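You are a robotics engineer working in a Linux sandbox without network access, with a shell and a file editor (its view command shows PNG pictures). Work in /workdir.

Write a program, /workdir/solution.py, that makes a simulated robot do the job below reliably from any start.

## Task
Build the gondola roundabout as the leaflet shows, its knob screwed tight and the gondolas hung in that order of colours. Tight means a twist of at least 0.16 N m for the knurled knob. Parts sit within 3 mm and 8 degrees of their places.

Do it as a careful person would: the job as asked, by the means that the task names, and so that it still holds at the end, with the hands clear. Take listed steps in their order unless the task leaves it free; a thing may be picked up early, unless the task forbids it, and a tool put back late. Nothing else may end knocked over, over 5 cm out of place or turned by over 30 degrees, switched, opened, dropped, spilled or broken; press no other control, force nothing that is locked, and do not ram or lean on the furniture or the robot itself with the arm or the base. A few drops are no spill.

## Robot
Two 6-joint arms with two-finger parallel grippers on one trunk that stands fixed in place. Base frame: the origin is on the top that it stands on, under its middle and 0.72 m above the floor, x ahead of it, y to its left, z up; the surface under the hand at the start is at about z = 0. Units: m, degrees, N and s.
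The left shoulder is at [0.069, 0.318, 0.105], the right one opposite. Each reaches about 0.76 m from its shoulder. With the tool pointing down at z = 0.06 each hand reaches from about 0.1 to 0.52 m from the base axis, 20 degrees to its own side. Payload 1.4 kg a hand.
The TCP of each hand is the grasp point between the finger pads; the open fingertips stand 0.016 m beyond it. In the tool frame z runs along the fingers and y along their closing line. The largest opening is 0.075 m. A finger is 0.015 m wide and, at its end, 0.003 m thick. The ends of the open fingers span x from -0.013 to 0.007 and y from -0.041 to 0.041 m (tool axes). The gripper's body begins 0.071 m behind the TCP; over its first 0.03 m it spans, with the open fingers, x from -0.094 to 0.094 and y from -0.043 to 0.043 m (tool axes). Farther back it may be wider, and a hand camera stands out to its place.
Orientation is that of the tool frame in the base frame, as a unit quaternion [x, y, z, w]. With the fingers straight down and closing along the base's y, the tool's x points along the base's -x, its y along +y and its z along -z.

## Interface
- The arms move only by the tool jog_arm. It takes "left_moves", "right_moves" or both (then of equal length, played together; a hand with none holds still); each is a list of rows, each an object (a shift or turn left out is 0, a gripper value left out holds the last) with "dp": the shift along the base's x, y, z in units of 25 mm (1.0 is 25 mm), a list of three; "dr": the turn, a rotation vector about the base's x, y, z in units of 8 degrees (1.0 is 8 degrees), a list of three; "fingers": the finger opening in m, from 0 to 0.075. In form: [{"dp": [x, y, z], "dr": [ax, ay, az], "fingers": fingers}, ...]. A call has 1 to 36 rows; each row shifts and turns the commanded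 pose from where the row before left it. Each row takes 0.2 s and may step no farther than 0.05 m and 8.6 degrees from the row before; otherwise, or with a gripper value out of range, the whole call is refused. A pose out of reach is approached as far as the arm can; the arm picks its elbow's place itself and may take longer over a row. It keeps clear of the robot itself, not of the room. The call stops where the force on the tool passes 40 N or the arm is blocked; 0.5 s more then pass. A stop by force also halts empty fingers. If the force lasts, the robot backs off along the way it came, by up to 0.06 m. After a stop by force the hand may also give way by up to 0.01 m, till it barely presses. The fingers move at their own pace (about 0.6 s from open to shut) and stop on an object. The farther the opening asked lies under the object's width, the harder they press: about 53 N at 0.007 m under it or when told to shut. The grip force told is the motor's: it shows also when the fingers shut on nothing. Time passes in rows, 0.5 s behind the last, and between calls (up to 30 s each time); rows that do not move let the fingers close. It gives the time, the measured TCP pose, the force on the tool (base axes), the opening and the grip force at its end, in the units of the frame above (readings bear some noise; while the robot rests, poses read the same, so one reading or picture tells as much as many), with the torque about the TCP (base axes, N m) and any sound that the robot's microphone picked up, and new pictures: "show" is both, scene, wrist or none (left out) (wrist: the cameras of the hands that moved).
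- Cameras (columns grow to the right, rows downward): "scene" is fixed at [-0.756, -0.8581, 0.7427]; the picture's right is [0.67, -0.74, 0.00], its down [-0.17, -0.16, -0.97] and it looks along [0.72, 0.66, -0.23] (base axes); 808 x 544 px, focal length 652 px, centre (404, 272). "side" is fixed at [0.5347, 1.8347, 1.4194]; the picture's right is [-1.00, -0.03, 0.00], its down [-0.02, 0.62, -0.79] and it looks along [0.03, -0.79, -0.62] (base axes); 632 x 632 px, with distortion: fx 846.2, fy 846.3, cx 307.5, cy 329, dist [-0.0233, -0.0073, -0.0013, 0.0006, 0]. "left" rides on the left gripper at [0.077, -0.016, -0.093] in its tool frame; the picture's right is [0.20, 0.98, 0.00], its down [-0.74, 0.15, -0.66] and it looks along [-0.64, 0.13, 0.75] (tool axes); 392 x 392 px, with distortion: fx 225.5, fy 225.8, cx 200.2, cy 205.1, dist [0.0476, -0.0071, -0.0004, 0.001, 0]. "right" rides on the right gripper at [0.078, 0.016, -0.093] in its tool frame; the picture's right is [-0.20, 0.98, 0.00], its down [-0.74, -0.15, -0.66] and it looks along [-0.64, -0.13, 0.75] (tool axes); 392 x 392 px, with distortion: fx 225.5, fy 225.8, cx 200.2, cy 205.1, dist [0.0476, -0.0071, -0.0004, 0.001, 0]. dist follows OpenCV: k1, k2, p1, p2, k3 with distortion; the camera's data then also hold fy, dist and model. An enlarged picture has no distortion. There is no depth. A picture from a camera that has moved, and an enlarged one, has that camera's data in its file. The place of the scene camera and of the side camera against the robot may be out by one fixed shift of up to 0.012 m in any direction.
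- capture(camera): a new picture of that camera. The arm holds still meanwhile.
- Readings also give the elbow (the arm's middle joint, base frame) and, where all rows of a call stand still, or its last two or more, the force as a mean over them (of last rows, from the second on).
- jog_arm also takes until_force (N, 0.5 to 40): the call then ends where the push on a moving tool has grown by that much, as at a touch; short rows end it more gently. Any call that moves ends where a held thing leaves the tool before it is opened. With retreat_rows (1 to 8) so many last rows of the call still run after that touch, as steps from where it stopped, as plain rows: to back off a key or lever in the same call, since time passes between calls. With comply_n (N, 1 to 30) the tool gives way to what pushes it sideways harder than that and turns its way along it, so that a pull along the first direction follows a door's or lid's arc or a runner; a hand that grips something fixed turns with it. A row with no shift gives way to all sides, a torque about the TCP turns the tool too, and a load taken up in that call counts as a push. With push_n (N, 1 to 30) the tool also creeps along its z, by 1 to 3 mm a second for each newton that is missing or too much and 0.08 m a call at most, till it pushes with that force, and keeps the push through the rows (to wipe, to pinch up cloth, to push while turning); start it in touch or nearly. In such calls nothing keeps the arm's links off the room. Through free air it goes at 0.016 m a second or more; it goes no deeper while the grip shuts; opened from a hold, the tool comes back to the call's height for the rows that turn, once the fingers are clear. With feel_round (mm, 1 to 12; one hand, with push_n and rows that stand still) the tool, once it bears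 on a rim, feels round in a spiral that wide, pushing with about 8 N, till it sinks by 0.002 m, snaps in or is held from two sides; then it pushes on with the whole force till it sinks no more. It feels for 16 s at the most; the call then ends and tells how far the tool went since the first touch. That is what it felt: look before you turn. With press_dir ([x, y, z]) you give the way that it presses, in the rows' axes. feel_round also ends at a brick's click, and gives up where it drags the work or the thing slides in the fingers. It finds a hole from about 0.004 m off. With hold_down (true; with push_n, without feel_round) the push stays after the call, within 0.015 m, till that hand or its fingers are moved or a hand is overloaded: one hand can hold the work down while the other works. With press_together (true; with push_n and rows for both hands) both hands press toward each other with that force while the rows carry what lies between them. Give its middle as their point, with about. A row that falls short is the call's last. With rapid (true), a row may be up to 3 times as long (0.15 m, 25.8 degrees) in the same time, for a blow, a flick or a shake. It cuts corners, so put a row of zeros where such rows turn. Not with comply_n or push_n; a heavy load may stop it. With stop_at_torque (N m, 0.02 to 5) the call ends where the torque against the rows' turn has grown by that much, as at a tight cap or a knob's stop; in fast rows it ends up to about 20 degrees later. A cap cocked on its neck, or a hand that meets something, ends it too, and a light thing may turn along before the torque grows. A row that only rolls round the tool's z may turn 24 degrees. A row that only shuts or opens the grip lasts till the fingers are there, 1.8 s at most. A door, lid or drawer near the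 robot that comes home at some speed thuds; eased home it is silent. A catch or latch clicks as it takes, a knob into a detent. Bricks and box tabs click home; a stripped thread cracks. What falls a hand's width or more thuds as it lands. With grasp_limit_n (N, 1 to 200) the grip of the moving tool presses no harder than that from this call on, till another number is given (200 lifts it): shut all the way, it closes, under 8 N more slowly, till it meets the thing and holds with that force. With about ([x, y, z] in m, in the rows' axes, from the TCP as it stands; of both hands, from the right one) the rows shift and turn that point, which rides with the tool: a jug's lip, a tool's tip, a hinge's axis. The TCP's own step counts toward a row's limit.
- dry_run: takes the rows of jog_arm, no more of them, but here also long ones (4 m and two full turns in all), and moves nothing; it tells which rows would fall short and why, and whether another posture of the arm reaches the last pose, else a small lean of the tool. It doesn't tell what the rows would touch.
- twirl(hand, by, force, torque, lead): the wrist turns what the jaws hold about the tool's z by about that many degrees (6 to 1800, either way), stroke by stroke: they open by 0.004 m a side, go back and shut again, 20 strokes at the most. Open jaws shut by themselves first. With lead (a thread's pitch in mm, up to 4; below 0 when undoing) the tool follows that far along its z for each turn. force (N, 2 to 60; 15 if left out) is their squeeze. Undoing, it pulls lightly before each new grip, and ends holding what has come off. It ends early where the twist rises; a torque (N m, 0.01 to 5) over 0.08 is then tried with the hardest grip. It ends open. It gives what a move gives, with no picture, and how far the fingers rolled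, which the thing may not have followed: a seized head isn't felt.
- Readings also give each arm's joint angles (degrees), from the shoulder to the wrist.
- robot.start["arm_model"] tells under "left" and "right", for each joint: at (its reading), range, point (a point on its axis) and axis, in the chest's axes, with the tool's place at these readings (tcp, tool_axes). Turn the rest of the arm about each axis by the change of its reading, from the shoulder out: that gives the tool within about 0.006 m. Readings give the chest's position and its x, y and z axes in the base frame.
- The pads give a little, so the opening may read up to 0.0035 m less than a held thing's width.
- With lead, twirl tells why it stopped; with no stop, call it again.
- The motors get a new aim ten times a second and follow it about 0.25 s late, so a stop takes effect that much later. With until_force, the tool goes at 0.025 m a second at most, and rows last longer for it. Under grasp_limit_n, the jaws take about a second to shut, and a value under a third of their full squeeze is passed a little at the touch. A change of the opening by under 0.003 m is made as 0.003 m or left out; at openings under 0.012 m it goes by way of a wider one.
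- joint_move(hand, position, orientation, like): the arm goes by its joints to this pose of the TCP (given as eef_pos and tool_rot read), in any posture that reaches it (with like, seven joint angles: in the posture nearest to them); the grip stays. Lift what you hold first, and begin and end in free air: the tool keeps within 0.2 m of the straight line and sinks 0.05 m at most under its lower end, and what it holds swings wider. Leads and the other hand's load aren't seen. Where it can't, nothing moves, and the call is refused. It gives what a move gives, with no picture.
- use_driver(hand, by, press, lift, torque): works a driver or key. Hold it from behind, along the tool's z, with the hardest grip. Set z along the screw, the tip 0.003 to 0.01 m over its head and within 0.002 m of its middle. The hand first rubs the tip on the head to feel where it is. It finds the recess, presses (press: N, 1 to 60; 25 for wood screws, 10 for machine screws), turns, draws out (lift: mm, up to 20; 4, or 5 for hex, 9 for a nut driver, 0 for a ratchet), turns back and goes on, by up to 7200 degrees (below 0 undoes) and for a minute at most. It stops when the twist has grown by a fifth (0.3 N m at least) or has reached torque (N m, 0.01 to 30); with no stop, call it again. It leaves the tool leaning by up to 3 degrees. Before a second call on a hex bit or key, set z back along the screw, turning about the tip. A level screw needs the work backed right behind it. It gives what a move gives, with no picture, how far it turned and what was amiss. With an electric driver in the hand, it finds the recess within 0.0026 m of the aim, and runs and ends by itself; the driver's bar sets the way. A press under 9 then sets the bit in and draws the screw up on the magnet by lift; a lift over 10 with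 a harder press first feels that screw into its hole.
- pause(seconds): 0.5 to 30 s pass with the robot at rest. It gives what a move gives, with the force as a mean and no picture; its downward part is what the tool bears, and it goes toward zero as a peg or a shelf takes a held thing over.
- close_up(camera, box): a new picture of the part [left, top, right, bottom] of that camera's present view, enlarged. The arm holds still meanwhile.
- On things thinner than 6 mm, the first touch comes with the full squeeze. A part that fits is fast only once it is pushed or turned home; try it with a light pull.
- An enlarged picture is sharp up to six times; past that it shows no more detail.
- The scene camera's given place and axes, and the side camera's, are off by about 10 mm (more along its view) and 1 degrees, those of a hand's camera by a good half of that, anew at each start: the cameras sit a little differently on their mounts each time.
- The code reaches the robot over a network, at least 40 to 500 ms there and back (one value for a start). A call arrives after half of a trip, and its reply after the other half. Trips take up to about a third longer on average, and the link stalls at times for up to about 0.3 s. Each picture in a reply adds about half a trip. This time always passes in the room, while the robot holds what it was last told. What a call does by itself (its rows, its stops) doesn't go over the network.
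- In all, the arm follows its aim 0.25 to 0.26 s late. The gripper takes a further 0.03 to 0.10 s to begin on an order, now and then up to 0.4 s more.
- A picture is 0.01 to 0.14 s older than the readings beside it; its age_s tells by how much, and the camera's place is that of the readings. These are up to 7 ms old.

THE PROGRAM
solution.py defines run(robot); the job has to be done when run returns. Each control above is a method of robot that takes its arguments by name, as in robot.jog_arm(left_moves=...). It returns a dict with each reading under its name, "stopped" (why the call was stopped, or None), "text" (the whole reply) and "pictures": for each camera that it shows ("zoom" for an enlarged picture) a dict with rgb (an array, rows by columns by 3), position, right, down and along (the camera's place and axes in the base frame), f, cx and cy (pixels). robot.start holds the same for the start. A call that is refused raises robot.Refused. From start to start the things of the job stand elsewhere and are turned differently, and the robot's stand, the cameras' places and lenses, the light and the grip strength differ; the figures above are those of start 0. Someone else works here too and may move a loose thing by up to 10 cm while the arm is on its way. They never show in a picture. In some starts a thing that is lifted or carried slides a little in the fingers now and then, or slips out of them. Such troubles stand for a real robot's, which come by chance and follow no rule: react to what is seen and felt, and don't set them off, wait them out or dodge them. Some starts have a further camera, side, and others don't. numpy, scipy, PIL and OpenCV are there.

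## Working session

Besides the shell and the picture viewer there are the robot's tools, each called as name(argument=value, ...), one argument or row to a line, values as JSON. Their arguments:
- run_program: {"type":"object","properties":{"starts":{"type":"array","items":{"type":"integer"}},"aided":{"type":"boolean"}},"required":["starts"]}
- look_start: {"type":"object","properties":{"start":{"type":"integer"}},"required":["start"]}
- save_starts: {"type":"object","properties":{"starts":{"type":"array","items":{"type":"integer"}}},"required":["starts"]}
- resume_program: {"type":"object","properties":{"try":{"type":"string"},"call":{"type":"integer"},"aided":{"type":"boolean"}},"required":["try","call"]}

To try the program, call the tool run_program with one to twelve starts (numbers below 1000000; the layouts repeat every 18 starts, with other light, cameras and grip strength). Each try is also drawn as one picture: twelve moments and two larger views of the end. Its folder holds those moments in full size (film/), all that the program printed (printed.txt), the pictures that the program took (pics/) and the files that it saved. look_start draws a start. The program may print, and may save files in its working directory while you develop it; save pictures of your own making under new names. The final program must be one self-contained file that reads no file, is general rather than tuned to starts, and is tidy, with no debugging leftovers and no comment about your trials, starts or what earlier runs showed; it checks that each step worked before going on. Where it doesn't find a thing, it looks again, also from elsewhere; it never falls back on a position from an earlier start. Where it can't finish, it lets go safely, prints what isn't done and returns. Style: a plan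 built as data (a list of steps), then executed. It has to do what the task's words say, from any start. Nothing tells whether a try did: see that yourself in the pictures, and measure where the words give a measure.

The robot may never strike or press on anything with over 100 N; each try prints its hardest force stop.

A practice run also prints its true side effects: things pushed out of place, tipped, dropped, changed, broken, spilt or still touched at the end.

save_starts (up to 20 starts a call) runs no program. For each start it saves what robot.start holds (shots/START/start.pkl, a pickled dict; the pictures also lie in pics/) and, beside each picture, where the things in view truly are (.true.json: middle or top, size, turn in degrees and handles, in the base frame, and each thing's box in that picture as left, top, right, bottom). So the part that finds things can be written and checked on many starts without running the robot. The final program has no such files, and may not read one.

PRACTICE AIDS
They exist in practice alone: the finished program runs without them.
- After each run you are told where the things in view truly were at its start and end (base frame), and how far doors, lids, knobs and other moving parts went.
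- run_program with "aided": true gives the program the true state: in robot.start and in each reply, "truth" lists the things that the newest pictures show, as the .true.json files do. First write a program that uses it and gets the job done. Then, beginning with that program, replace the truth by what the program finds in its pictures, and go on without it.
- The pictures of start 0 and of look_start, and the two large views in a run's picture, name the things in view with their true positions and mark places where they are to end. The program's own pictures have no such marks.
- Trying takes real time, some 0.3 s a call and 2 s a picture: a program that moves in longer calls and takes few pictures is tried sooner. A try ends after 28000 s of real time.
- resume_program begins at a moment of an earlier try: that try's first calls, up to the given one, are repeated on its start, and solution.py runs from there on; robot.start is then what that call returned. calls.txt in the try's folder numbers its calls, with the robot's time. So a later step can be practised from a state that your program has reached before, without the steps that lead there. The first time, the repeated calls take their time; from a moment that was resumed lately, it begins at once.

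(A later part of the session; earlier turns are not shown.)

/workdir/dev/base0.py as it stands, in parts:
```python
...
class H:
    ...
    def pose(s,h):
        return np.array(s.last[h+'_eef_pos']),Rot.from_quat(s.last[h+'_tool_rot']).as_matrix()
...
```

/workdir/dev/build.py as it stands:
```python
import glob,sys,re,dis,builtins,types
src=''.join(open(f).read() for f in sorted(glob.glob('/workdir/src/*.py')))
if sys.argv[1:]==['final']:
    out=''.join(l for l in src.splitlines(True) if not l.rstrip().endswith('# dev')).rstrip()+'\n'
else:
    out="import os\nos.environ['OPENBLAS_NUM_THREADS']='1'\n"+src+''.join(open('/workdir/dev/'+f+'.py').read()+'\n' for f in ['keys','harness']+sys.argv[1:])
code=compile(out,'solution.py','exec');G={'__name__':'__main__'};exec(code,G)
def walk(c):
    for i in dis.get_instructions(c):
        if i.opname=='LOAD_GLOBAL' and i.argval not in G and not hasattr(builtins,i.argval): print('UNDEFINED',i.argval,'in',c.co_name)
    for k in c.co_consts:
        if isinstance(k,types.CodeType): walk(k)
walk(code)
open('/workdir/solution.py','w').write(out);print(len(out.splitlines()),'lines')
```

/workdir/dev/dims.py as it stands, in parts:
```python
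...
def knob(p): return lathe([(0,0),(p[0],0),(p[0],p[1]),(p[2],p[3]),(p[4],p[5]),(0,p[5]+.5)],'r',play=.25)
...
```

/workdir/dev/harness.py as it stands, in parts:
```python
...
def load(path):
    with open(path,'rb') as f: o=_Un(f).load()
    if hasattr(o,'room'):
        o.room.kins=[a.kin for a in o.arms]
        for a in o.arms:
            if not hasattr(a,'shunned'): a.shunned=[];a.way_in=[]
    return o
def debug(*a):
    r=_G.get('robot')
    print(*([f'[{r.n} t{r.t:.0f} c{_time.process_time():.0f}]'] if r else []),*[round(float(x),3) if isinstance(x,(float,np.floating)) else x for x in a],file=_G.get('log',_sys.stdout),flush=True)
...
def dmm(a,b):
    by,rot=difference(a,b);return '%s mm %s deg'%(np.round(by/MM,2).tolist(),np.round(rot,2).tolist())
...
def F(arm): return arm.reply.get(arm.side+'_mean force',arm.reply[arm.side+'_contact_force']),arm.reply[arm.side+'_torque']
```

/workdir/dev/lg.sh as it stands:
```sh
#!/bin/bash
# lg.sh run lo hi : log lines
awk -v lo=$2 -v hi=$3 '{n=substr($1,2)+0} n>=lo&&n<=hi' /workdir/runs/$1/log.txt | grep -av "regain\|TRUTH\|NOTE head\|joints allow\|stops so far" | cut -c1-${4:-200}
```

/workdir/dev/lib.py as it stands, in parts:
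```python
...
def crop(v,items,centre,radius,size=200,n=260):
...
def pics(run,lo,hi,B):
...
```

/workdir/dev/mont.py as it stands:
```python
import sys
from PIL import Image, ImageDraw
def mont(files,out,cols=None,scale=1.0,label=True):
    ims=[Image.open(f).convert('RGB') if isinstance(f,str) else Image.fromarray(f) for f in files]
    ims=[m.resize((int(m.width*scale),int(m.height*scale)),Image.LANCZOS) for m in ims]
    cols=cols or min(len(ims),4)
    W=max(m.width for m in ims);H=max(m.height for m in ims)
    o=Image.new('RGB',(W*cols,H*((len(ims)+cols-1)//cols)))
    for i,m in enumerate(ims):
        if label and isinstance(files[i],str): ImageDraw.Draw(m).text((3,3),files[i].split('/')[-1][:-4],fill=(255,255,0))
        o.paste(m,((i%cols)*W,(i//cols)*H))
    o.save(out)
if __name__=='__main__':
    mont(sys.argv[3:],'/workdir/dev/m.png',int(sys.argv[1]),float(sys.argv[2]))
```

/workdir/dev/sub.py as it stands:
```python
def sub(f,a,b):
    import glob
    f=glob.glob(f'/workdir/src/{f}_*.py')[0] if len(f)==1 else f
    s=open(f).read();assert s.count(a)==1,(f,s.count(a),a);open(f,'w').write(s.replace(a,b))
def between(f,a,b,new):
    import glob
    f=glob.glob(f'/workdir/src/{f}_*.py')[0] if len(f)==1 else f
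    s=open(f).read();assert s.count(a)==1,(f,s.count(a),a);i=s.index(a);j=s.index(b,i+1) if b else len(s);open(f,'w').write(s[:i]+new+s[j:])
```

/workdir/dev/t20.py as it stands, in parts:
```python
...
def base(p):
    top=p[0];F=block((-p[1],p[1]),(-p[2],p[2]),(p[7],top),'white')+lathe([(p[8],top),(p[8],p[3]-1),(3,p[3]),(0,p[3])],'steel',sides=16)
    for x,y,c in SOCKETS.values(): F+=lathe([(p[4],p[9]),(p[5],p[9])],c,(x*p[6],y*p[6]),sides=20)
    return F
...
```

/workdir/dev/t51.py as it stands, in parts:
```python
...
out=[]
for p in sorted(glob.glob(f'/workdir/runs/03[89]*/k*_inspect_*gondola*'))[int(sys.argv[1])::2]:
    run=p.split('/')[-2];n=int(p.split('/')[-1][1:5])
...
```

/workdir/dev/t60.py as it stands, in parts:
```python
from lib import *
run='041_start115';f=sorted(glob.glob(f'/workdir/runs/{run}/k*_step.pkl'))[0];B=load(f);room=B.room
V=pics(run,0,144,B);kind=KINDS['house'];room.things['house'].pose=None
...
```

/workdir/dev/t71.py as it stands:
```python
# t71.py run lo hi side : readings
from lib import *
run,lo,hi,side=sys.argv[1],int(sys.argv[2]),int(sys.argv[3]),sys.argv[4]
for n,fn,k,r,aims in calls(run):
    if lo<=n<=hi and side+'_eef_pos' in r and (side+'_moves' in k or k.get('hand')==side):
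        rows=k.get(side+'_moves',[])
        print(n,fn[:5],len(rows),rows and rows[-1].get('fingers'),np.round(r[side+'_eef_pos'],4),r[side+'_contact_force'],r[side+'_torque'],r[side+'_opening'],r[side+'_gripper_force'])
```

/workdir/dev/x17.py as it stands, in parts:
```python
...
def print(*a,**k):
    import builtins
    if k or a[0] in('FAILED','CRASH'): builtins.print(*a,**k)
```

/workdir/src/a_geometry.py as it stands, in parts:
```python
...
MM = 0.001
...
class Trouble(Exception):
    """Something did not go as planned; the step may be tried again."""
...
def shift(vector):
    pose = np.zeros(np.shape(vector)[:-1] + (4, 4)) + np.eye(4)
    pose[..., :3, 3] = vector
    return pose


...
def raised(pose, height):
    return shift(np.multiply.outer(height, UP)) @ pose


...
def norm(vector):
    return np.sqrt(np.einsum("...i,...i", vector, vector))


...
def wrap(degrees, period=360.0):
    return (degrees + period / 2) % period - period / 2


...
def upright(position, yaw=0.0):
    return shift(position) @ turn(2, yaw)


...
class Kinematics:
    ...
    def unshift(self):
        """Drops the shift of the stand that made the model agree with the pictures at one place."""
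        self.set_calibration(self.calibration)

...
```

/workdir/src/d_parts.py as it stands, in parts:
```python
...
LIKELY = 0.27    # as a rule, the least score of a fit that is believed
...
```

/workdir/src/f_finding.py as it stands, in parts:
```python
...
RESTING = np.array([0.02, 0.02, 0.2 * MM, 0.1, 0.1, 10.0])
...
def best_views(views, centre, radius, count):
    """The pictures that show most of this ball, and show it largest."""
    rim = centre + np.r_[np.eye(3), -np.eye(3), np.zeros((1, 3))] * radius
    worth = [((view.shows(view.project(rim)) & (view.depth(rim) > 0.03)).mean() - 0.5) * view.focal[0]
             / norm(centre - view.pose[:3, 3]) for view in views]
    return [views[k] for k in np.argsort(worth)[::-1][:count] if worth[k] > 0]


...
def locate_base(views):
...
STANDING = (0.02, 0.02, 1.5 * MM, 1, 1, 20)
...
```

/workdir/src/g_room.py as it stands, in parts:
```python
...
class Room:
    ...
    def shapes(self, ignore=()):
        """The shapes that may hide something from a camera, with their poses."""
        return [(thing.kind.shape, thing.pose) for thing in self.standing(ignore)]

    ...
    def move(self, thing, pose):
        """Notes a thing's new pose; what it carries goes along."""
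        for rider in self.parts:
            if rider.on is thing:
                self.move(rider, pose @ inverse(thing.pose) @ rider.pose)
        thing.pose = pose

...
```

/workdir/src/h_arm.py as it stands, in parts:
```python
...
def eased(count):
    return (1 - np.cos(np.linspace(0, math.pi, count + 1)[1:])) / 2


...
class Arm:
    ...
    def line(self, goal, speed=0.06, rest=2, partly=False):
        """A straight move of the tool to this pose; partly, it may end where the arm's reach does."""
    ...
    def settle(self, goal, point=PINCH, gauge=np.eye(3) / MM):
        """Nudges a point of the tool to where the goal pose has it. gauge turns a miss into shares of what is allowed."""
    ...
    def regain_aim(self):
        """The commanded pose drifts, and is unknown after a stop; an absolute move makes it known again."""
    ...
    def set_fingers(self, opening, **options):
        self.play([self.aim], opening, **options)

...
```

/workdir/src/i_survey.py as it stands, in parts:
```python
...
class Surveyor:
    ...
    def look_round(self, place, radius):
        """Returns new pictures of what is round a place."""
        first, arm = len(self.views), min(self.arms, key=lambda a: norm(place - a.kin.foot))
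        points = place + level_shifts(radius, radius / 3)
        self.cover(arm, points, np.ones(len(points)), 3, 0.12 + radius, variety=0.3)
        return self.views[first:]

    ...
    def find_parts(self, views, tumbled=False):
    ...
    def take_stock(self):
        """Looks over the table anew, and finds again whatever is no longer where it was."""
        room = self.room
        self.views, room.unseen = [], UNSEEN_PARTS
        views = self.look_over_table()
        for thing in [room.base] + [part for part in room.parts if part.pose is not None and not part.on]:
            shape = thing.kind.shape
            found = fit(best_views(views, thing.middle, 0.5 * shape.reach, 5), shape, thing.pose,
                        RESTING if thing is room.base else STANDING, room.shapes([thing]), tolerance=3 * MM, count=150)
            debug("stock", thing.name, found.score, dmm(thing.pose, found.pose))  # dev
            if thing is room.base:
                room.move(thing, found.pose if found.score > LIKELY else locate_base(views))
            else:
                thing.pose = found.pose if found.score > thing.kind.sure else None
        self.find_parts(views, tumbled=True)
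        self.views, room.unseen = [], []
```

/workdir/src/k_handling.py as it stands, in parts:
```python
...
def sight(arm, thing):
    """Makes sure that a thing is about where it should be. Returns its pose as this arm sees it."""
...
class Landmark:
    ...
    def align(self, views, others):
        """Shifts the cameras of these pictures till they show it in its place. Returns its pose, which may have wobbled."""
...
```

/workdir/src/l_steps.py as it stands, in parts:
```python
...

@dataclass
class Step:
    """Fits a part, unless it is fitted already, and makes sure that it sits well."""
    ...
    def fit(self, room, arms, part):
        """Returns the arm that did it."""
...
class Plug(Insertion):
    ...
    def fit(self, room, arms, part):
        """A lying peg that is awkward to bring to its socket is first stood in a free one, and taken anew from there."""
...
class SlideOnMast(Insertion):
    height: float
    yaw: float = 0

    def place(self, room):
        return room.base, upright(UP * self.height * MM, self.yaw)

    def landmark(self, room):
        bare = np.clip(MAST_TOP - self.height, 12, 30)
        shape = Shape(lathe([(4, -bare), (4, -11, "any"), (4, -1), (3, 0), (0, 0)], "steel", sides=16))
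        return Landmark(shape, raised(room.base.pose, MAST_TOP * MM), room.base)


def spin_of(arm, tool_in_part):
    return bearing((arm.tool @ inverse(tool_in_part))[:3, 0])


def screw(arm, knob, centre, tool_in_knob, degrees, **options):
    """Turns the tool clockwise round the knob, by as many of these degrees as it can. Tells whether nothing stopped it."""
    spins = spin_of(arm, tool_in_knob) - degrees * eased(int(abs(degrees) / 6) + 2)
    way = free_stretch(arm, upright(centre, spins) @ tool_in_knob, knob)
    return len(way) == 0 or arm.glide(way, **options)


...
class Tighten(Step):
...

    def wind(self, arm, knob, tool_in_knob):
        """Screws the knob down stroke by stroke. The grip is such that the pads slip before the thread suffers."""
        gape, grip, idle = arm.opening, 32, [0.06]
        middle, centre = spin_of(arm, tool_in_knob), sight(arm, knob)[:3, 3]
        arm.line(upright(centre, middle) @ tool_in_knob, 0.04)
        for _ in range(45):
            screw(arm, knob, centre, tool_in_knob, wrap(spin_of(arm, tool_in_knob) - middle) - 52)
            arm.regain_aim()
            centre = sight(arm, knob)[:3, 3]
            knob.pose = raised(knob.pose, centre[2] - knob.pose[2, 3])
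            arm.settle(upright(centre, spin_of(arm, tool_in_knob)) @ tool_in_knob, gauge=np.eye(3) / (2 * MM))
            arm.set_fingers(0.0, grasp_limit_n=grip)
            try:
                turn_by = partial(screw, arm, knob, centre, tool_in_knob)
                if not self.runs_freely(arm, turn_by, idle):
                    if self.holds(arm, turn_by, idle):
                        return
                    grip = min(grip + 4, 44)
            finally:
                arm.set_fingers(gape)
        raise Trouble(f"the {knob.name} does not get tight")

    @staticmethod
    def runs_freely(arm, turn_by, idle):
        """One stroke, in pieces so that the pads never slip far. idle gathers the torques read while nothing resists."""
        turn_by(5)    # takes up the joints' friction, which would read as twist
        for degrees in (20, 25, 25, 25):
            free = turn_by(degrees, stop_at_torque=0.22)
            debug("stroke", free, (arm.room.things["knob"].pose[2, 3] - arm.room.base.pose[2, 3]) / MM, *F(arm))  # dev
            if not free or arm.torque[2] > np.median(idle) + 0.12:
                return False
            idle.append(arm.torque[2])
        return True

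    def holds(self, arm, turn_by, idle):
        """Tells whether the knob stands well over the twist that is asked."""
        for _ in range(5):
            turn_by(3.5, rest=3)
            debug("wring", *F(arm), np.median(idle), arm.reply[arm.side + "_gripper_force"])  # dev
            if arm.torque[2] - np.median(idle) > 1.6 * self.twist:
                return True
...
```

```bash
cd /workdir/dev && cat sub.py && python - <<'E'
from sub import *
sub('i','''            found = fit(best_views(views, thing.middle, 0.5 * shape.reach, 5), shape, thing.pose,
                        RESTING if thing is room.base else STANDING, room.shapes([thing]), tolerance=3 * MM, count=150)
''','''            found = fit(best_views(views, thing.middle, 0.5 * shape.reach, 5), shape, thing.pose, STANDING,
                        room.shapes([thing]), tolerance=3 * MM, count=150)
''')
between('i','''        for thing in [room.base] + [part''','''        self.find_parts(views, tumbled=True)''','''        found = fit(views, room.base.kind.shape, room.base.pose, RESTING, room.shapes([room.base]), tolerance=3 * MM)
        debug("stock base", found.score, dmm(room.base.pose, found.pose))  # dev
        room.move(room.base, found.pose if found.score > LIKELY else locate_base(self.look_round(room.base.middle, 0.2)))
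        for part in room.parts:
            if part.pose is not None and not part.on:
                near = best_views(views, part.middle, 0.5 * part.kind.shape.reach, 5)
                found = fit(near, part.kind.shape, part.pose, STANDING, room.shapes([part]), tolerance=3 * MM, count=150)
                debug("stock", part.name, found.score, dmm(part.pose, found.pose))  # dev
                part.pose = found.pose if found.score > part.kind.sure else None
''')
E
sed -n '/def take_stock/,$p' ../src/i_survey.py
```

```text
def sub(f,a,b):
    import glob
    f=glob.glob(f'/workdir/src/{f}_*.py')[0] if len(f)==1 else f
    s=open(f).read();assert s.count(a)==1,(f,s.count(a),a);open(f,'w').write(s.replace(a,b))
def between(f,a,b,new):
    import glob
    f=glob.glob(f'/workdir/src/{f}_*.py')[0] if len(f)==1 else f
    s=open(f).read();assert s.count(a)==1,(f,s.count(a),a);i=s.index(a);j=s.index(b,i+1) if b else len(s);open(f,'w').write(s[:i]+new+s[j:])
    def take_stock(self):
        """Looks over the table anew, and finds again whatever is no longer where it was."""
        room = self.room
        self.views, room.unseen = [], UNSEEN_PARTS
        views = self.look_over_table()
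        found = fit(views, room.base.kind.shape, room.base.pose, RESTING, room.shapes([room.base]), tolerance=3 * MM)
        debug("stock base", found.score, dmm(room.base.pose, found.pose))  # dev
        room.move(room.base, found.pose if found.score > LIKELY else locate_base(self.look_round(room.base.middle, 0.2)))
        for part in room.parts:
            if part.pose is not None and not part.on:
                near = best_views(views, part.middle, 0.5 * part.kind.shape.reach, 5)
                found = fit(near, part.kind.shape, part.pose, STANDING, room.shapes([part]), tolerance=3 * MM, count=150)
                debug("stock", part.name, found.score, dmm(part.pose, found.pose))  # dev
                part.pose = found.pose if found.score > part.kind.sure else None
        self.find_parts(views, tumbled=True)
        self.views, room.unseen = [], []
```

```bash
cd /workdir/dev && grep -n "^LIKELY" ../src/*.py; python - <<'E'
from sub import *
sub('i','''        room.move(room.base, found.pose if found.score > LIKELY else locate_base(self.look_round(room.base.middle, 0.2)))
''','''        room.move(room.base, found.pose if found.score > 0.5 else locate_base(views + self.look_round(found.pose[:3, 3], 0.15)))
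''')
E
cat > t72.py <<'E'
from lib import *
for run,k,lo,hi in (('042_start126',1178,1178,1251),('042_start126',1251,1251,1322),('042_start126',397,397,465),('042_start127',1441,1441,1510),('042_start127',1103,1103,1170),('042_start123',600,600,670),('042_start107',363,363,430)):
    B=load(f'/workdir/runs/{run}/k{k:04d}_step.pkl')
    for a in B.arms:a.kin.unshift()
    V=pics(run,lo,hi,B);room=B.room;th=room.base;sh=th.kind.shape
    o=[]
    for d in ((0,0,0),(.004,.004,0),(.01,0,0),(0,.02,0),(.03,0,0),(0,.06,0)):
        f=fit(V,sh,shift(d)@th.pose,RESTING,room.shapes([th]),tolerance=3*MM);o.append('%.2f(%.0f)'%(f.score,norm((f.pose-th.pose)[:3,3])/MM))
    print(len(V),*o,flush=True)
E
python t72.py
```

```text
../src/d_parts.py:22:LIKELY = 0.27    # as a rule, the least score of a fit that is believed
16 0.61(1) 0.62(1) 0.32(11) 0.23(18) 0.25(29) 0.13(60)
16 0.68(1) 0.69(1) 0.40(8) 0.24(19) 0.30(29) 0.14(62)
16 0.77(1) 0.77(1) 0.36(8) 0.28(17) 0.29(35) 0.15(61)
16 0.70(0) 0.71(1) 0.35(10) 0.26(18) 0.24(32) 0.15(60)
17 0.64(1) 0.64(1) 0.40(10) 0.25(18) 0.28(32) 0.13(59)
15 0.63(0) 0.63(0) 0.32(10) 0.26(16) 0.20(32) 0.14(61)
15 0.60(1) 0.59(1) 0.24(8) 0.22(17) 0.20(34) 0.12(62)
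```

```bash
cd /workdir/dev && python - <<'E'
from sub import *
sub('l','''def screw(arm, knob, centre, tool_in_knob, degrees, **options):
    """Turns the tool clockwise round the knob, by as many of these degrees as it can. Tells whether nothing stopped it."""
    spins = spin_of(arm, tool_in_knob) - degrees * eased(int(abs(degrees) / 6) + 2)
''','''def screw(arm, knob, centre, tool_in_knob, degrees, per_row=6, **options):
    """Turns the tool clockwise round the knob, by as many of these degrees as it can. Tells whether nothing stopped it."""
    spins = spin_of(arm, tool_in_knob) - degrees * eased(int(abs(degrees) / per_row) + 2)
''')
between('l','''    def wind(self, arm, knob''','''@dataclass
class Hang''','''    def wind(self, arm, knob, tool_in_knob):
        """Screws the knob down stroke by stroke: slowly near its stop, and by small steps once it resists."""
        gape, grip, idle, twist = arm.opening, 32, [0.06], 0.0
        middle, centre = spin_of(arm, tool_in_knob), sight(arm, knob)[:3, 3]
        arm.line(upright(centre, middle) @ tool_in_knob, 0.04)
        for _ in range(45):
            screw(arm, knob, centre, tool_in_knob, wrap(spin_of(arm, tool_in_knob) - middle) - 52)
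            arm.regain_aim()
            centre = sight(arm, knob)[:3, 3]
            knob.pose = raised(knob.pose, centre[2] - knob.pose[2, 3])
            near_stop = centre[2] - knob.on.pose[2, 3] < (self.height + 3) * MM
            arm.settle(upright(centre, spin_of(arm, tool_in_knob)) @ tool_in_knob, gauge=np.eye(3) / (2 * MM))
            arm.set_fingers(0.0, grasp_limit_n=grip)
            try:
                turn_by = partial(screw, arm, knob, centre, tool_in_knob, per_row=1 if near_stop else 6)
                if twist > self.RESISTANCE or not self.runs_freely(arm, turn_by, idle):
                    twist = self.wring(arm, turn_by, idle)
                    if twist > self.MARGIN * self.twist:
                        return
                    grip = min(grip + 4 * (twist > self.RESISTANCE), 44)
            finally:
                arm.set_fingers(gape)
        raise Trouble(f"the {knob.name} does not get tight")

    def runs_freely(self, arm, turn_by, idle):
        """One stroke, in pieces so that the pads never slip far. idle gathers the torques read while nothing resists."""
        turn_by(3)    # takes up the joints' friction, which would read as twist
        for degrees in (22, 25, 25, 25):
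            free = turn_by(degrees, stop_at_torque=0.22)
            debug("stroke", free, (arm.room.things["knob"].pose[2, 3] - arm.room.base.pose[2, 3]) / MM, *F(arm))  # dev
            if not free or arm.torque[2] > np.median(idle) + 0.7 * self.RESISTANCE:
                return False
            idle.append(arm.torque[2])
        return True

    def wring(self, arm, turn_by, idle):
        """Turns on by growing steps till the knob stands well over the twist that is asked. Returns the most twist felt."""
        twists = []
        for degrees in (1.5, 2, 2.5, 3, 3.5, 3.5, 3.5, 3.5):
            turn_by(degrees, rest=3)
            debug("wring", *F(arm), np.median(idle), arm.reply[arm.side + "_gripper_force"])  # dev
            twists.append(float(arm.torque[2] - np.median(idle)))
            if twists[-1] > self.MARGIN * self.twist:
                break
        return max(twists)


''')
sub('l','''    height: float
    twist: float

''','''    height: float
    twist: float

    RESISTANCE = 0.11    # N m; a twist that the joints' friction does not feign
    MARGIN = 1.6

''')
E
cat x16.py; cat resume.txt; ls ../runs/042_start134/*step.pkl | xargs -n1 basename | tr '\n' ' '; grep -a "=====" ../runs/042_start134/log.txt | grep -a Tight;  grep -a "=====" ../runs/042_start127/log.txt | grep -a Tight
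```

```text
def fix(B,s):
    r=B.room;F_=load(f'/workdir/dev/found{s%18}.pkl').room
    if not hasattr(r,'leaflet'): r.leaflet=r.things['leaflet']=Thing('leaflet',KINDS['leaflet'],r.tray.pose@inverse(F_.tray.pose)@F_.leaflet.pose)
    return B
def run(robot):
    folder,n,first,last=open('/workdir/dev/resume.txt').read().split()
    b=fix(resume_state(robot,f'/workdir/runs/{folder}/k{int(n):04d}_step.pkl'),int(folder[9:]));_G['robot'].n=int(n)
    try:
        for step in PLAN[int(first):int(last)]:
            if not b.carry_out(step): break
        b.clear_hands()
    except Exception: debug(_tb.format_exc())
    keep('end',b)
Step.attempts=2

037_start28 1074 12 99
k0136_step.pkl k0211_step.pkl k0248_step.pkl k0283_step.pkl k0326_step.pkl k0368_step.pkl k0411_step.pkl k0449_step.pkl k0491_step.pkl k0543_step.pkl k0593_step.pkl k0633_step.pkl k0882_step.pkl k1087_step.pkl k1094_step.pkl k1164_step.pkl k1172_step.pkl k1228_step.pkl k1280_step.pkl k1360_step.pkl k1407_step.pkl k1475_step.pkl k1537_step.pkl k1545_step.pkl k1553_step.pkl k1560_step.pkl k1570_step.pkl k1577_step.pkl k1583_step.pkl k1589_step.pkl k1596_step.pkl [633 t1120 c54] ===== Tighten(name='knob', height=167.5, twist=0.16) 0
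[721 t1212 c59] ===== Tighten(name='knob', height=167.5, twist=0.16) 0
```

```bash
cd /workdir && echo "042_start134 633 11 16" > dev/resume.txt && python dev/build.py x16
```

```text
2940 lines
```

resume_program(
  try="042_start134",
  call=633,
)

```text
start 134: the program ran to its end; ended at 1916 s after 384 calls; force stops 0; side effects: none; picture: runs/043_start134/film.png
truly, at the start (base frame, m): roundabout base middle [0.36, 0.195, 0.098], turned -90.0 degrees; toy fir middle [0.482, 0.554, 0.044], turned 107.0 degrees; toy fir middle [0.501, 0.495, 0.044], turned 141.0 degrees; red slalom flag middle [0.465, 0.414, 0.041], turned -90.0 degrees; blue slalom flag middle [0.465, 0.346, 0.041], turned -90.0 degrees; station house middle [0.402, 0.464, 0.024], turned -41.0 degrees; station roof middle [0.314, 0.461, 0.02], turned 179.0 degrees; long mast sleeve middle [0.28, 0.355, 0.027], turned -90.0 degrees; short mast sleeve middle [0.201, -0.133, 0.01], turned -90.0 degrees; lift wheel middle [0.4, -0.38, 0.021], turned 14.0 degrees; red gondola middle [0.558, 0.38, 0.017], turned 102.0 degrees; yellow gondola middle [0.35, -0.157, 0.046], turned 71.0 degrees; blue gondola middle [0.286, 0.564, 0.046], turned 3.0 degrees; green gondola middle [0.486, -0.19, 0.046], turned 12.0 degrees; orange gondola middle [0.425, 0.373, 0.046], turned -170.0 degrees; purple gondola middle [0.382, 0.584, 0.046], turned -142.0 degrees
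truly, at the end (base frame, m): roundabout base middle [0.36, 0.194, 0.098], turned -90.0 degrees; toy fir middle [0.438, 0.116, 0.054], turned 70.0 degrees; toy fir middle [0.438, 0.273, 0.054], turned 137.0 degrees; red slalom flag middle [0.282, 0.273, 0.051], turned -91.0 degrees; blue slalom flag middle [0.283, 0.116, 0.051], turned -91.0 degrees; station house middle [0.36, 0.195, 0.046], turned -75.0 degrees; station roof middle [0.361, 0.194, 0.072], turned 132.0 degrees; long mast sleeve middle [0.361, 0.194, 0.101], turned -95.0 degrees; short mast sleeve middle [0.361, 0.194, 0.131], turned -6.0 degrees; lift wheel middle [0.36, 0.194, 0.164], turned 149.0 degrees; red gondola middle [0.558, 0.38, 0.017], turned 102.0 degrees; blue gondola middle [0.286, 0.564, 0.046], turned 3.0 degrees; green gondola middle [0.486, -0.19, 0.046], turned 12.0 degrees; orange gondola middle [0.425, 0.373, 0.046], turned -170.0 degrees; purple gondola middle [0.382, 0.584, 0.046], turned -142.0 degrees; knurled knob middle [0.36, 0.194, 0.187], turned 24.0 degrees
```

```bash
cd /workdir && d=$(ls -d runs/043*) && grep -a " stroke \| wring \|  off\|TROUBLE\|Error" $d/log.txt | tail -24 | cut -c1-130; grep -ac " wring " $d/log.txt
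```

```text
[843 t1564 c5] stroke True 168.849 [0.87, 0.14, 0.81] [-0.18, -0.04, 0.01]
[844 t1570 c5] stroke True 168.849 [0.45, -0.43, 1.47] [-0.08, 0.07, 0.07]
[845 t1577 c6] stroke True 168.849 [-1.07, 0.59, -0.25] [-0.09, -0.1, 0.06]
[846 t1584 c6] stroke True 168.849 [-0.63, 0.12, 0.16] [-0.11, 0.06, 0.05]
[854 t1601 c6] stroke True 168.482 [0.97, 0.1, 0.96] [-0.22, 0.06, 0.05]
[855 t1607 c6] stroke True 168.482 [0.92, -0.58, 1.44] [-0.02, 0.07, 0.02]
[856 t1614 c6] stroke True 168.482 [-0.67, -0.51, -0.04] [-0.03, 0.0, 0.01]
[857 t1621 c6] stroke True 168.482 [-0.83, -0.38, 0.19] [0.04, 0.05, 0.06]
[865 t1638 c6] stroke True 168.326 [0.24, -0.35, 0.86] [-0.14, -0.04, 0.04]
[866 t1644 c6] stroke True 168.326 [0.26, -0.52, 1.41] [-0.04, 0.1, 0.09]
[867 t1651 c6] stroke True 168.326 [-0.21, -0.08, 0.01] [-0.11, 0.04, 0.09]
[868 t1657 c6] stroke True 168.326 [-1.03, -0.99, -0.11] [0.01, -0.03, 0.33]
[869 t1659 c6] wring [-1.17, -0.77, 0.03] [-0.03, -0.01, 0.31] 0.05 30.4
[878 t1678 c6]   off [ 1.012  0.776 -0.683] [ 0.466 -0.079  0.008]
[884 t1688 c7]   off [2.964 2.988 0.071] [-7.114  6.8   -1.308]
[890 t1698 c7]   off [2.79  3.067 0.186] [-7.002  6.339 -0.628]
[897 t1709 c8]   off [2.915 2.899 0.328] [-6.695  6.622 -0.463]
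[935 t1767 c12]   off [ 0.499 -0.265  0.26 ] [-0.244 -0.317  0.265]
[942 t1782 c13]   off [-0.524  0.291  0.15 ] [-0.197 -0.348  0.966]
[949 t1794 c14]   off [3.737 1.77  0.407] [-4.067  7.883  0.04 ]
[956 t1806 c14]   off [3.565 1.853 0.213] [-4.064  7.967  0.043]
[963 t1819 c15]   off [3.53  1.808 0.17 ] [-3.658  8.034  0.074]
[1001 t1875 c18]   off [-0.539  0.458  0.556] [0.709 0.626 0.004]
[1010 t1896 c19]   off [ 0.407 -0.198  0.489] [-1.064 -0.02  -0.005]
1
```

```bash
cd /workdir/dev; cat > t73.py <<'E'
# t73.py run : pegs in the inspect pictures of the stack
from lib import *
run=sys.argv[1];names=sys.argv[2:]
fs=sorted(glob.glob(f'/workdir/runs/{run}/k*_inspect_*.pkl'));fs=[f for f in fs if any(n in f for n in('house','roof','sleeve','ring','wheel','knob'))]
B=load(sorted(glob.glob(f'/workdir/runs/{run}/k*_step.pkl'))[5]);rows=[]
for name in names:
    p=B.room.things[name];row=[]
    for f in fs:
        views,mark,pose=load(f);bv=best_views(views,p.middle,.03,1) or views
        v=bv[0];mark.align([v],[]);im=crop(v,[(p.kind.shape,p.pose)],p.middle,.045,160,120);cv2.putText(im,f.split('/')[-1][1:-4].replace('_inspect_',''),(0,10),0,.4,(255,255,0));row.append(im)
    rows.append(np.hstack(row))
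cv2.imwrite('m.png',np.vstack(rows)[...,::-1])
E
python t73.py 042_start134 "blue flag" "fir 1"; ./lg.sh 042_start134 326 633 150 | grep -a "entered\|low\|====" | cut -c1-140
```

```text
[326 t581 c38] ===== SlideOnMast(name='house', height=21, yaw=0) 0
[356 t624 c39] entered [-0.795  0.075 -8.101] [1.25, -0.29, 0.69] [0.0, 0.04, 0.03]
[357 t630 c39] low [-1.0, 0.51, 45.6] mm [-0.13, 0.24, -34.8] deg [-0.21, 0.1, 0.58] [0.02, 0.05, -0.03]
[368 t652 c41] ===== SlideOnMast(name='roof', height=51, yaw=0) 0
[399 t695 c42] entered [ 0.39  -0.286 -8.244] [0.86, -0.03, 1.12] [0.0, -0.01, 0.01]
[400 t700 c42] low [-0.61, 0.2, 20.69] mm [-0.24, -0.05, -44.81] deg [0.18, 0.07, 0.69] [-0.01, 0.03, -0.05]
[411 t721 c42] ===== SlideOnMast(name='long sleeve', height=73, yaw=0) 0
[438 t756 c44] entered [-0.494 -0.319 -6.504] [1.11, -0.36, 1.29] [0.02, 0.04, 0.01]
[439 t761 c44] low [-0.93, 0.07, -0.32] mm [0.09, 0.29, 0.18] deg [0.23, 0.16, 2.43] [0.0, 0.03, -0.01]
[449 t780 c44] ===== SlideOnMast(name='short sleeve', height=109, yaw=0) 0
[479 t840 c46] entered [-0.346 -0.163 -5.516] [0.6, -0.9, 0.66] [0.03, 0.01, 0.01]
[480 t843 c46] low [-0.93, -0.61, 0.48] mm [-0.15, -0.08, -20.08] deg [-0.5, 0.37, 1.01] [0.04, 0.06, 0.0]
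[491 t864 c46] ===== SlideOnMast(name='ring', height=133, yaw=0) 0
[532 t934 c49] entered [-0.347  0.589 -7.686] [1.08, -0.67, 0.78] [0.0, 0.0, 0.01]
[533 t936 c49] low [-0.51, -1.57, 1.18] mm [-0.11, 0.08, 10.1] deg [0.29, -0.21, 1.88] [0.02, 0.06, -0.04]
[543 t952 c49] ===== SlideOnMast(name='wheel', height=142, yaw=-90) 0
[582 t1020 c51] entered [ 1.011  0.111 -6.995] [0.99, -0.79, 0.45] [0.04, -0.02, 0.01]
[583 t1023 c51] low [0.55, -0.46, 0.91] mm [-0.59, -0.2, -119.9] deg [0.78, -1.24, 1.23] [0.0, 0.04, 0.04]
[593 t1042 c52] ===== StartOnThread(name='knob', height=174.5, yaw=0) 0
[620 t1089 c54] entered [ 1.382  0.692 -3.342] [-0.16, -0.1, 1.93] [0.03, 0.07, -0.01]
[621 t1092 c54] low [0.06, 0.53, -0.07] mm [0.48, -0.96, 54.66] deg [-1.43, -0.7, -1.17] [0.16, -0.1, -0.01]
[633 t1120 c54] ===== Tighten(name='knob', height=167.5, twist=0.16) 0
```

View /workdir/dev/m.png

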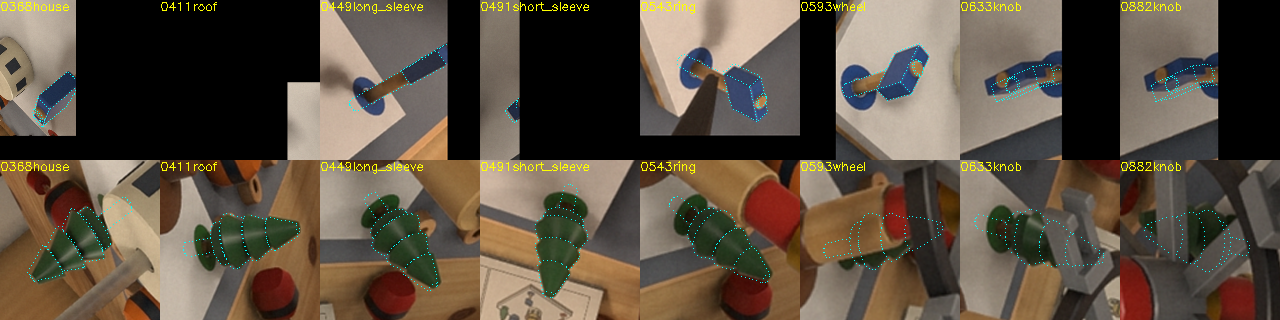

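```bash
cd /workdir && for d in runs/039_* runs/040_* runs/041_* runs/042_*; do awk -v d=${d#runs/} '/=====/{s=$0} s~/StartOn/&&/entered|low/{sub(/^[^]]*] /,""); gsub(/ +/," "); o=o" | "$0} s~/Recheck.*Plug/&&/carry/{t="TIPPED"} END{if(o)print d,t,o}' $d/log.txt | sed -E 's/ deg .*//; s/\] \[[^]]*\] \| low/] low/; s/_start/ /' | cut -c1-150; done; cd dev; python t71.py 042_start134 612 626 left
```

```text
039 36   | entered [-0.239 0.378 -4.136] [0.54, 0.47, 2.0] low [-0.9, 0.35, -0.6] mm [0.61, 0.11, 90.05]
039 37   | entered [-0.251 -0.292 -3.692] [-0.25, 0.09, 2.76] low [-1.16, -0.57, 0.09] mm [-0.67, -0.11, -130.45]
039 38   | entered [ 0.026 0.294 -3.546] [0.29, -0.41, 2.15] low [-1.64, -0.83, 0.01] mm [-0.39, 0.09, 19.7]
039 41 TIPPED  | entered [-0.217 -1.399 -3.714] [-0.57, 0.19, 1.94] low [-1.14, -1.36, -0.71] mm [-1.08, -0.03, -9.72]
039 42   | entered [ 0.221 -0.098 -3.549] [0.57, 0.68, 2.17] low [-0.62, -1.13, -0.15] mm [-0.05, 0.14, 74.76]
039 43 TIPPED  | entered [ 0.009 -0.209 -3.441] [0.89, 0.39, 1.29] low [-0.98, -0.08, -0.5] mm [0.28, 0.7, 120.14]
039 44   | entered [ 0.084 0.352 -2.831] [-0.45, -0.15, 2.9] low [-1.28, -0.38, 0.42] mm [-0.26, -0.38, 54.88]
039 45   | entered [ 0.298 0.312 -2.987] [0.16, 0.28, 2.33] low [-0.45, 0.1, 0.39] mm [0.26, -0.23, 80.3]
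039 50   | entered [-0.352 0.183 -3.412] [-0.91, -0.21, 2.69] low [-0.94, 1.25, -0.05] mm [0.52, -0.59, 55.4]
039 53 TIPPED  | entered [ 0.075 -0.356 -3.926] [-0.36, 0.78, 2.37] low [-0.94, 0.09, -0.45] mm [-0.13, 0.24, 70.1]
040 57   | entered [-0.216 -0.067 -2.812] [-0.12, 0.28, 2.61] low [-1.2, -0.62, 0.79] mm [-1.23, -0.25, -115.03]
040 58   | entered [-0.331 0.084 -3.629] [0.36, 0.0, 1.63] low [-0.44, 0.3, -0.12] mm [0.07, 0.12, 90.08]
040 59   | entered [-0.092 -2.063 -2.853] [-0.41, -0.55, 1.93] low [-1.08, -2.26, 0.63] mm [-0.85, -0.34, -10.12]
040 60   | stock yellow gondola 0.456 [0.17, -0.08, -0.03] mm [-0.66, 0.81, 0.01] deg
040 66   | entered [ 0.071 0.082 -2.725] [0.72, -0.33, 2.25] low [-1.25, -0.37, -0.03] mm [-0.24, -0.34, 14.96]
040 67   | entered [ 0.008 -0.526 -3.476] [0.03, -0.38, 1.91] low [-1.01, -0.87, 0.22] mm [0.18, 0.24, 44.65]
040 69   | entered [-0.444 0.07 -2.869] [-0.39, 0.46, 3.17] low [-1.04, 0.03, 0.55] mm [0.48, 0.27, 85.15]
040 70   | entered [-0.313 -0.055 -3.427] [-0.88, 0.13, 2.33] low [-1.16, 0.68, -0.08] mm [1.0, -0.47, 99.9]
040 71   | entered [-0.598 0.768 -4.202] [-1.01, -0.57, 3.67] low [-1.4, 0.63, -0.57] mm [0.9, -0.32, 74.84]
041 103 TIPPED  | entered [ 0.234 -0.226 -3.236] [0.06, -0.29, 1.7] low [-0.21, -1.01, 0.47] mm [-0.06, -0.14, 44.67]
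041 104   | stock yellow gondola 0.61 [-1.34, 0.53, -0.59] mm [-0.28, 0.05, 0.0]
041 105   | stock yellow gondola 0.754 [1.3, 1.03, -0.61] mm [0.54, 0.09, -0.01]
041 108   | stock yellow gondola 0.619 [-0.45, 0.63, -0.49] mm [0.2, 0.31, 0.0]
041 110 TIPPED  | stock yellow gondola 0.732 [0.79, -0.86, -0.3] mm [-0.13, -0.04, -0.0]
042 107   | entered [-0.855 1.249 -2.954] [-0.58, 0.36, 2.68] low [-1.96, 0.16, 0.11] mm [0.35, -0.33, 74.88]
042 115   | entered [ 0.076 -0.693 -2.705] [0.66, -0.94, 1.8] low [-0.93, -0.61, 0.53] mm [0.54, 0.3, 119.93]
042 122   | entered [ 0.06 0.672 -3.52 ] [0.44, -1.07, 1.94] low [-1.44, 0.37, -0.16] mm [0.44, -0.25, 54.95]
042 123   | stock yellow gondola 0.738 [-0.1, -0.2, -1.04] mm [0.19, 0.13, -0.0]
042 126   | entered [-0.266 -0.151 -3.001] [0.03, 0.35, 3.11] low [-1.29, 0.38, 0.53] mm [0.42, 0.33, 85.34]
042 127   | entered [-0.392 -0.345 -3.513] [0.25, 0.5, 2.21] low [-1.32, -0.67, -0.47] mm [-1.11, -0.61, -134.59]
042 128   | entered [-0.427 -0.12 -3.693] [0.8, -0.64, 1.57] low [-1.78, -1.18, -0.45] mm [-0.36, 0.67, 19.75]
042 131   | entered [-0.312 -1.133 -3.231] [-0.1, -1.58, 2.12] low [-1.2, -1.85, 0.67] mm [-0.62, 0.35, 34.97]
042 134 TIPPED  | entered [ 1.382 0.692 -3.342] [-0.16, -0.1, 1.93] low [0.06, 0.53, -0.07] mm [0.48, -0.96, 54.66]
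042 137   | entered [ 0.097 0.82 -3.674] [0.15, 0.04, 2.09] low [-0.64, 0.48, -0.48] mm [-0.36, 0.24, -115.06]
612 jog_a 3 None [0.358 0.196 0.212] [-0.9, -0.8, -1.1] [-0.02, -0.01, 0.0] 0.0281 51.9
613 jog_a 3 None [0.356 0.196 0.211] [-0.4, 0.0, -1.2] [-0.01, -0.01, 0.0] 0.0281 52.1
614 jog_a 3 None [0.357 0.196 0.212] [0.7, -1.0, 0.7] [-0.01, -0.04, -0.01] 0.0281 52.3
617 jog_a 1 0.0 [0.357 0.196 0.212] [-0.8, -0.3, -1.0] [-0.02, 0.0, -0.03] 0.0283 12.0
618 jog_a 7 None [0.357 0.197 0.203] [-0.9, 0.0, 2.6] [0.03, 0.07, -0.01] 0.0285 10.4
621 jog_a 5 None [0.357 0.197 0.203] [-1.4, 0.3, -1.0] [0.16, -0.1, -0.01] 0.0285 10.2
622 jog_a 12 None [0.361 0.199 0.199] [-2.3, 0.1, -0.2] [0.03, -0.18, 0.03] 0.0285 10.2
623 jog_a 2 None [0.361 0.199 0.199] [-0.3, -1.1, 1.4] [-0.02, -0.03, -0.01] 0.0283 10.6
624 jog_a 1 0.0403 [0.361 0.199 0.199] [0.3, 0.3, -0.2] [-0.01, 0.0, 0.01] 0.0405 0.1
625 jog_a 13 None [0.357 0.197 0.223] [0.7, 0.9, -0.6] [0.0, -0.02, -0.05] 0.0405 0.1
```

```bash
cd /workdir && cat dev/x17.py; sed -n '/^@dataclass/,$p' src/d_parts.py | cut -c1-170
```

```text
# stress test: lets go of parts at random moments in transit, to exercise the recovery
_rng=np.random.default_rng(int(_time.time()*1e3)%100000+_os.getpid());_dropped=set()
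_deliver=deliver;_follow=Arm.follow
def deliver(arm,station):
    name=arm.load.name
    if name not in _dropped and _rng.random()<(0.7 if name in('knob','wheel') else 0.5 if 'gondola' in name else 0.3):
        _dropped.add(name);_G['drop']=arm
    try: return _deliver(arm,station)
    finally: _G['drop']=None
def _follow2(self,route):
    if _G.get('drop') is not self: return _follow(self,route)
    self.regain_aim();Q=[self.q]+route
    Q=np.concatenate([a+np.outer(eased(int(max(travel(a,b)/.022,norm(a-b)/6.5))+2),b-a) for a,b in zip(Q,Q[1:])]);k=int(_rng.integers(len(Q)))
    self.glide(Q[:k+1],0);lost,self.load=self.load,None;debug('DROP',lost.name,apply(self.tool@self.load_in_tool,lost.kind.shape.middle),lean(self.tool@self.load_in_tool))
    self.play([self.aim]*4,min(self.opening+.014,.075));self.regain_aim()
    raise Trouble(f'the {lost.name} was dropped for the test')
Arm.follow=_follow2
def run(robot):
    robot=_begin(robot);b=Builder(robot)
    try:
        b.surveyor.survey()
        for step in [*PEGS,*STACK,*GONDOLAS,*map(Recheck,PEGS)]:
            if not b.carry_out(step):
                print('FAILED',step);debug('FAILED',step)
                if step in STACK[:6]: break
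                if step.essential and b.room.things[step.name].pose is None and b.room.things[step.name] in b.room.parts: b.room.parts.remove(b.room.things[step.name])
                with suppress(Trouble): b.clear_hands()
        b.clear_hands()
    except Exception: debug(_tb.format_exc());print('CRASH')
    keep('end',b)
Step.attempts=4
def print(*a,**k):
    import builtins
    if k or a[0] in('FAILED','CRASH'): builtins.print(*a,**k)
@dataclass
class Solid:
    """A cylinder or a box that has to be kept clear of."""
    pose: np.ndarray
    half: np.ndarray
    round: bool

    def at(self, pose):
        return Solid(pose @ self.pose, self.half, self.round)

    @property
    def corners(self):
        return apply(self.pose, np.array(list(itertools.product((-1, 1), repeat=3))) * self.half)

    def distances(self, points):
        local = np.abs((points - self.pose[:3, 3]) @ self.pose[:3, :3])
        if self.round:
            local[:, 0], local[:, 1] = np.hypot(local[:, 0], local[:, 1]), -1.0
        over = local - self.half
        return norm(np.maximum(over, 0)) + np.minimum(over.max(1), 0)


def drum(radius, bottom, top, centre=(0, 0)):
    return Solid(shift(np.array([*centre, (bottom + top) / 2]) * MM),
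                 np.array([radius, radius, (top - bottom) / 2]) * MM, True)


def box(xs, ys, zs, yaw=0.0):
    ends = np.array([xs, ys, zs]) * MM
    return Solid(turn(2, yaw) @ shift(ends.mean(1)), np.ptp(ends, axis=1) / 2, False)


@dataclass(eq=False)
class Kind:
    """A kind of thing. Its frame stands in the middle of its foot, z up."""
    shape: Shape
    colour: str
    solids: list
    radius: float
    height: float
    lying: tuple = None     # when it lies: the angle of its axis, the height of its foot's middle
    grips: tuple = ()       # the heights at which the pads may hold it, and its widths there
    likely: float = LIKELY
    sure: float = 0.42      # a fit with this score leaves no doubt
    reversible: bool = False
    steady: bool = True     # it may be stood on the table
    wobbles: bool = False   # fitted, it may still tip and spin
    play: float = 0         # badly fitted, it may lean by this much

    @cached_property
    def spot(self):
        """The middle of what has its colour."""
        own = self.shape.colours == self.colour
        return np.average(self.shape.centres[own], 0, self.shape.areas[own]) * UP

    @cached_property
    def balls(self):
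        """Small balls spread evenly over its surface."""
        points = np.r_[self.shape.edges[:, 0], self.shape.edges.mean(1)]
        chosen = points[:1]
        while len(chosen) < 60:
            chosen = np.r_[chosen, [points[cdist(points, chosen).min(1).argmax()]]]
        return np.c_[chosen, np.zeros(len(chosen))]


PLATE_TOP, MAST_TOP, SOCKET_DEPTH, SOCKET_OFFSET = 21, 178, 12, 78
SOCKETS = {"near right": (-1, -1, "blue"), "near left": (-1, 1, "red"),
           "far right": (1, -1, "green"), "far left": (1, 1, "green")}
PLATE = box((-100, 100), (-100, 100), (0, PLATE_TOP))
GRAZE = 8 * MM    # how much nearer than the rest of the arm the fingertips and the load may come to what parts rest on


def base_kind():
    top = PLATE_TOP + 0.2
    faces = block((-100, 100), (-100, 100), (2.8, PLATE_TOP), "white")
    faces += lathe([(4, PLATE_TOP), (4, MAST_TOP - 1), (3, MAST_TOP), (0, MAST_TOP)], "steel", sides=16)
    for x, y, colour in SOCKETS.values():
        faces += lathe([(12.95, top), (5.3, top)], colour, (x * SOCKET_OFFSET, y * SOCKET_OFFSET), sides=20)
    return Kind(Shape(faces, 360), "white", [PLATE.at(shift(-GRAZE * UP)), drum(4, 0, MAST_TOP)], 100, PLATE_TOP)


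TRAY_X, TRAY_Y, TRAY_TOP = (-129, 147), (-591, 390), 9
HOLDERS, HOLDER_HEIGHT = [(105, 151.4 + 68 * k) for k in range(4)], 10


def tray_kind():
    """The tray with its peg holders. Its frame lies on the felt, where the base is set out."""
    (x0, x1), (y0, y1), rim = TRAY_X, TRAY_Y, 5
    felt = np.array([(x0 + rim, y0 + rim, 0), (x1 - rim, y0 + rim, 0), (x1 - rim, y1 - rim, 0), (x0 + rim, y1 - rim, 0)])
    faces = [Face(felt * MM, "felt")]
    for centre in HOLDERS:
        faces += lathe([(12, 0), (12, HOLDER_HEIGHT), (5.7, HOLDER_HEIGHT)], "wood", centre, sides=20)
    solids = [drum(12, 0, HOLDER_HEIGHT, centre) for centre in HOLDERS]
    return Kind(Shape(faces, 360), "felt", solids, 0, 0)


def leaflet_kind():
    """The leaflet leans back from the front edge of its foot."""
    sheet, leaning = ((0, 3), (-210, 210), (3, 300)), turn(1, 30.5)
    faces = [Face(apply(leaning, face.corners), face.colour) for face in block(*sheet, "white")]
    return Kind(Shape(faces, 360), "white", [box(*sheet).at(leaning), box((0, 150), sheet[1], (0, 4))], 210, 260)


FORK = [((57.5, 66), (-10, 10), (0, 11))] + [(xs, ys, (0, top)) for xs, top in (((66, 86.5), 8), ((86.5, 91), 10.7))
                                             for ys in ((4, 10), (-10, -4))]


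def wheel_sector(yaw):
    """The faces of one fork with its spoke and its sixth of the rim."""
    rim = lathe([(49.6, 0), (57, 0), (57, 7.5), (49.6, 7.5), (49.6, 0)], "dark", sides=36)
    return ([face for face in rim if abs(wrap(bearing(face.corners.mean(0)) - yaw)) < 30]
            + [face for ends in FORK + [((14, 49.6), (-4.8, 4.8), (0, 7.3))] for face in block(*ends, "grey", yaw)])


def wheel_kind():
    faces, solids = tube(15, 24, "grey"), [drum(15, 0, 24), drum(57, 0, 7.5)]
    for yaw in range(0, 360, 60):
        faces += wheel_sector(yaw)
        solids += [box(*ends, yaw) for ends in FORK]
    return Kind(Shape(faces, 60), "grey", solids, 91, 24, grips=((19, 30),), likely=0.21, sure=0.3, wobbles=True)


def tube_kind(radius, height, colour, grip):
    return Kind(Shape(tube(radius, height, colour)), colour, [drum(radius, 0, height)], radius, height,
                lying=(90, radius), grips=((grip, 2 * radius),), reversible=True,
                likely=0.34 if height > 25 else LIKELY, sure=0.6 if radius > 20 else 0.47)


def roof_kind():
    profile = [(4.7, 0), (29, 0), (29, 3), (12, 12), (12, 21.2), (11.2, 22), (5.5, 22), (4.7, 21.2, "any"), (4.7, 0)]
    return Kind(Shape(lathe(profile, "brown")), "brown", [drum(29, 0, 6), drum(22, 0, 10), drum(12, 0, 22)],
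                29, 22, grips=((20.5, 24),))


def knob_kind():
    profile = [(0, 0, "any"), (4, 0, "red"), (14.8, 0), (14.8, 12), (13.8, 12.3), (11.8, 18), (0, 18.5)]
    return Kind(Shape(lathe(profile, "red", play=0.25)), "red", [drum(15, 0, 18)], 15, 18,
                lying=(90, 14.5), grips=((11, 29.5),))


FLAG_THICKNESS = 9


def flag_kind(colour):
    faces = lathe([(0, 0), (3.2, 0), (4, 0.8), (4, 63.3), (3.3, 64), (0, 64)], "wood", sides=16)
    faces += block((-4.4, 4.4), (-12.9, 12.9), (42, 61.6), colour)
    return Kind(Shape(faces, 180), colour, [drum(4, 0, 64), box((-4.5, 4.5), (-13, 13), (42, 62))], 13, 64,
                lying=(90, 4.3), grips=((54, 26), (20, 8)), steady=False, play=10)


def fir_kind():
    profile = [(0, 0), (3.2, 0), (4, 0.8), (4, 22, "green"), (11.5, 22), (11.5, 27.5), (15, 29.3), (10, 40),
               (12.5, 41.4), (7.2, 52.8), (8.9, 53.5), (3, 69), (0, 69)]
    return Kind(Shape(lathe(profile, "wood", play=0.2, sides=20)), "green",
                [drum(4, 0, 22), drum(15, 22, 32), drum(12.5, 32, 53), drum(9, 53, 69)], 15, 69,
                lying=(102, 21), grips=((31, 30), (43.5, 25), (11, 8)), steady=False, play=10)


def gondola_kind(colour):
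    body = [(0, 0), (13, 0), (16.8, 4.7), (17.5, 16, "dark"), (17.5, 26, colour), (16.5, 30), (14.3, 34), (0, 39)]
    head = [(0, 60), (7, 60), (7.8, 60.8), (7.8, 73.2), (7, 74), (0, 74)]
    faces = (lathe(body, colour, play=1.2, sides=20) + lathe([(2.5, 38), (2.5, 60)], "steel", sides=12)
             + lathe(head, colour, sides=20))
    return Kind(Shape(faces), colour, [drum(17.5, 0, 38), drum(2.4, 38, 60), drum(7.8, 60, 74)], 17, 74,
                lying=(90, 17), grips=((71.5, 15.6), (20, 36), (66, 15.6)), play=6)


KINDS = {  # the most telling ones first
    "tray": tray_kind(),
    "leaflet": leaflet_kind(),
    "base": base_kind(),
    **{f"{colour} gondola": gondola_kind(colour)
       for colour in ("blue", "yellow", "red", "purple", "orange", "green")},
    "wheel": wheel_kind(),
    "fir": fir_kind(),
    "knob": knob_kind(),
    "short sleeve": tube_kind(10, 24, "red", 17),
    **{f"{colour} flag": flag_kind(colour) for colour in ("blue", "red")},
    "roof": roof_kind(),
    "house": tube_kind(26, 30, "cream", 22),
    "long sleeve": tube_kind(12, 36, "wood", 28),
    "ring": tube_kind(13, 9, "brass", 10),
}


@dataclass(eq=False)
class Thing:
    name: str
    kind: Kind
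    pose: np.ndarray = None   # None while it is in a hand or has not been found
    on: "Thing" = None        # what carries it, once it is fitted

    @property
    def middle(self):
        return apply(self.pose, self.kind.shape.middle)

    @property
    def solids(self):
        return [solid.at(self.pose) for solid in self.kind.solids]
```

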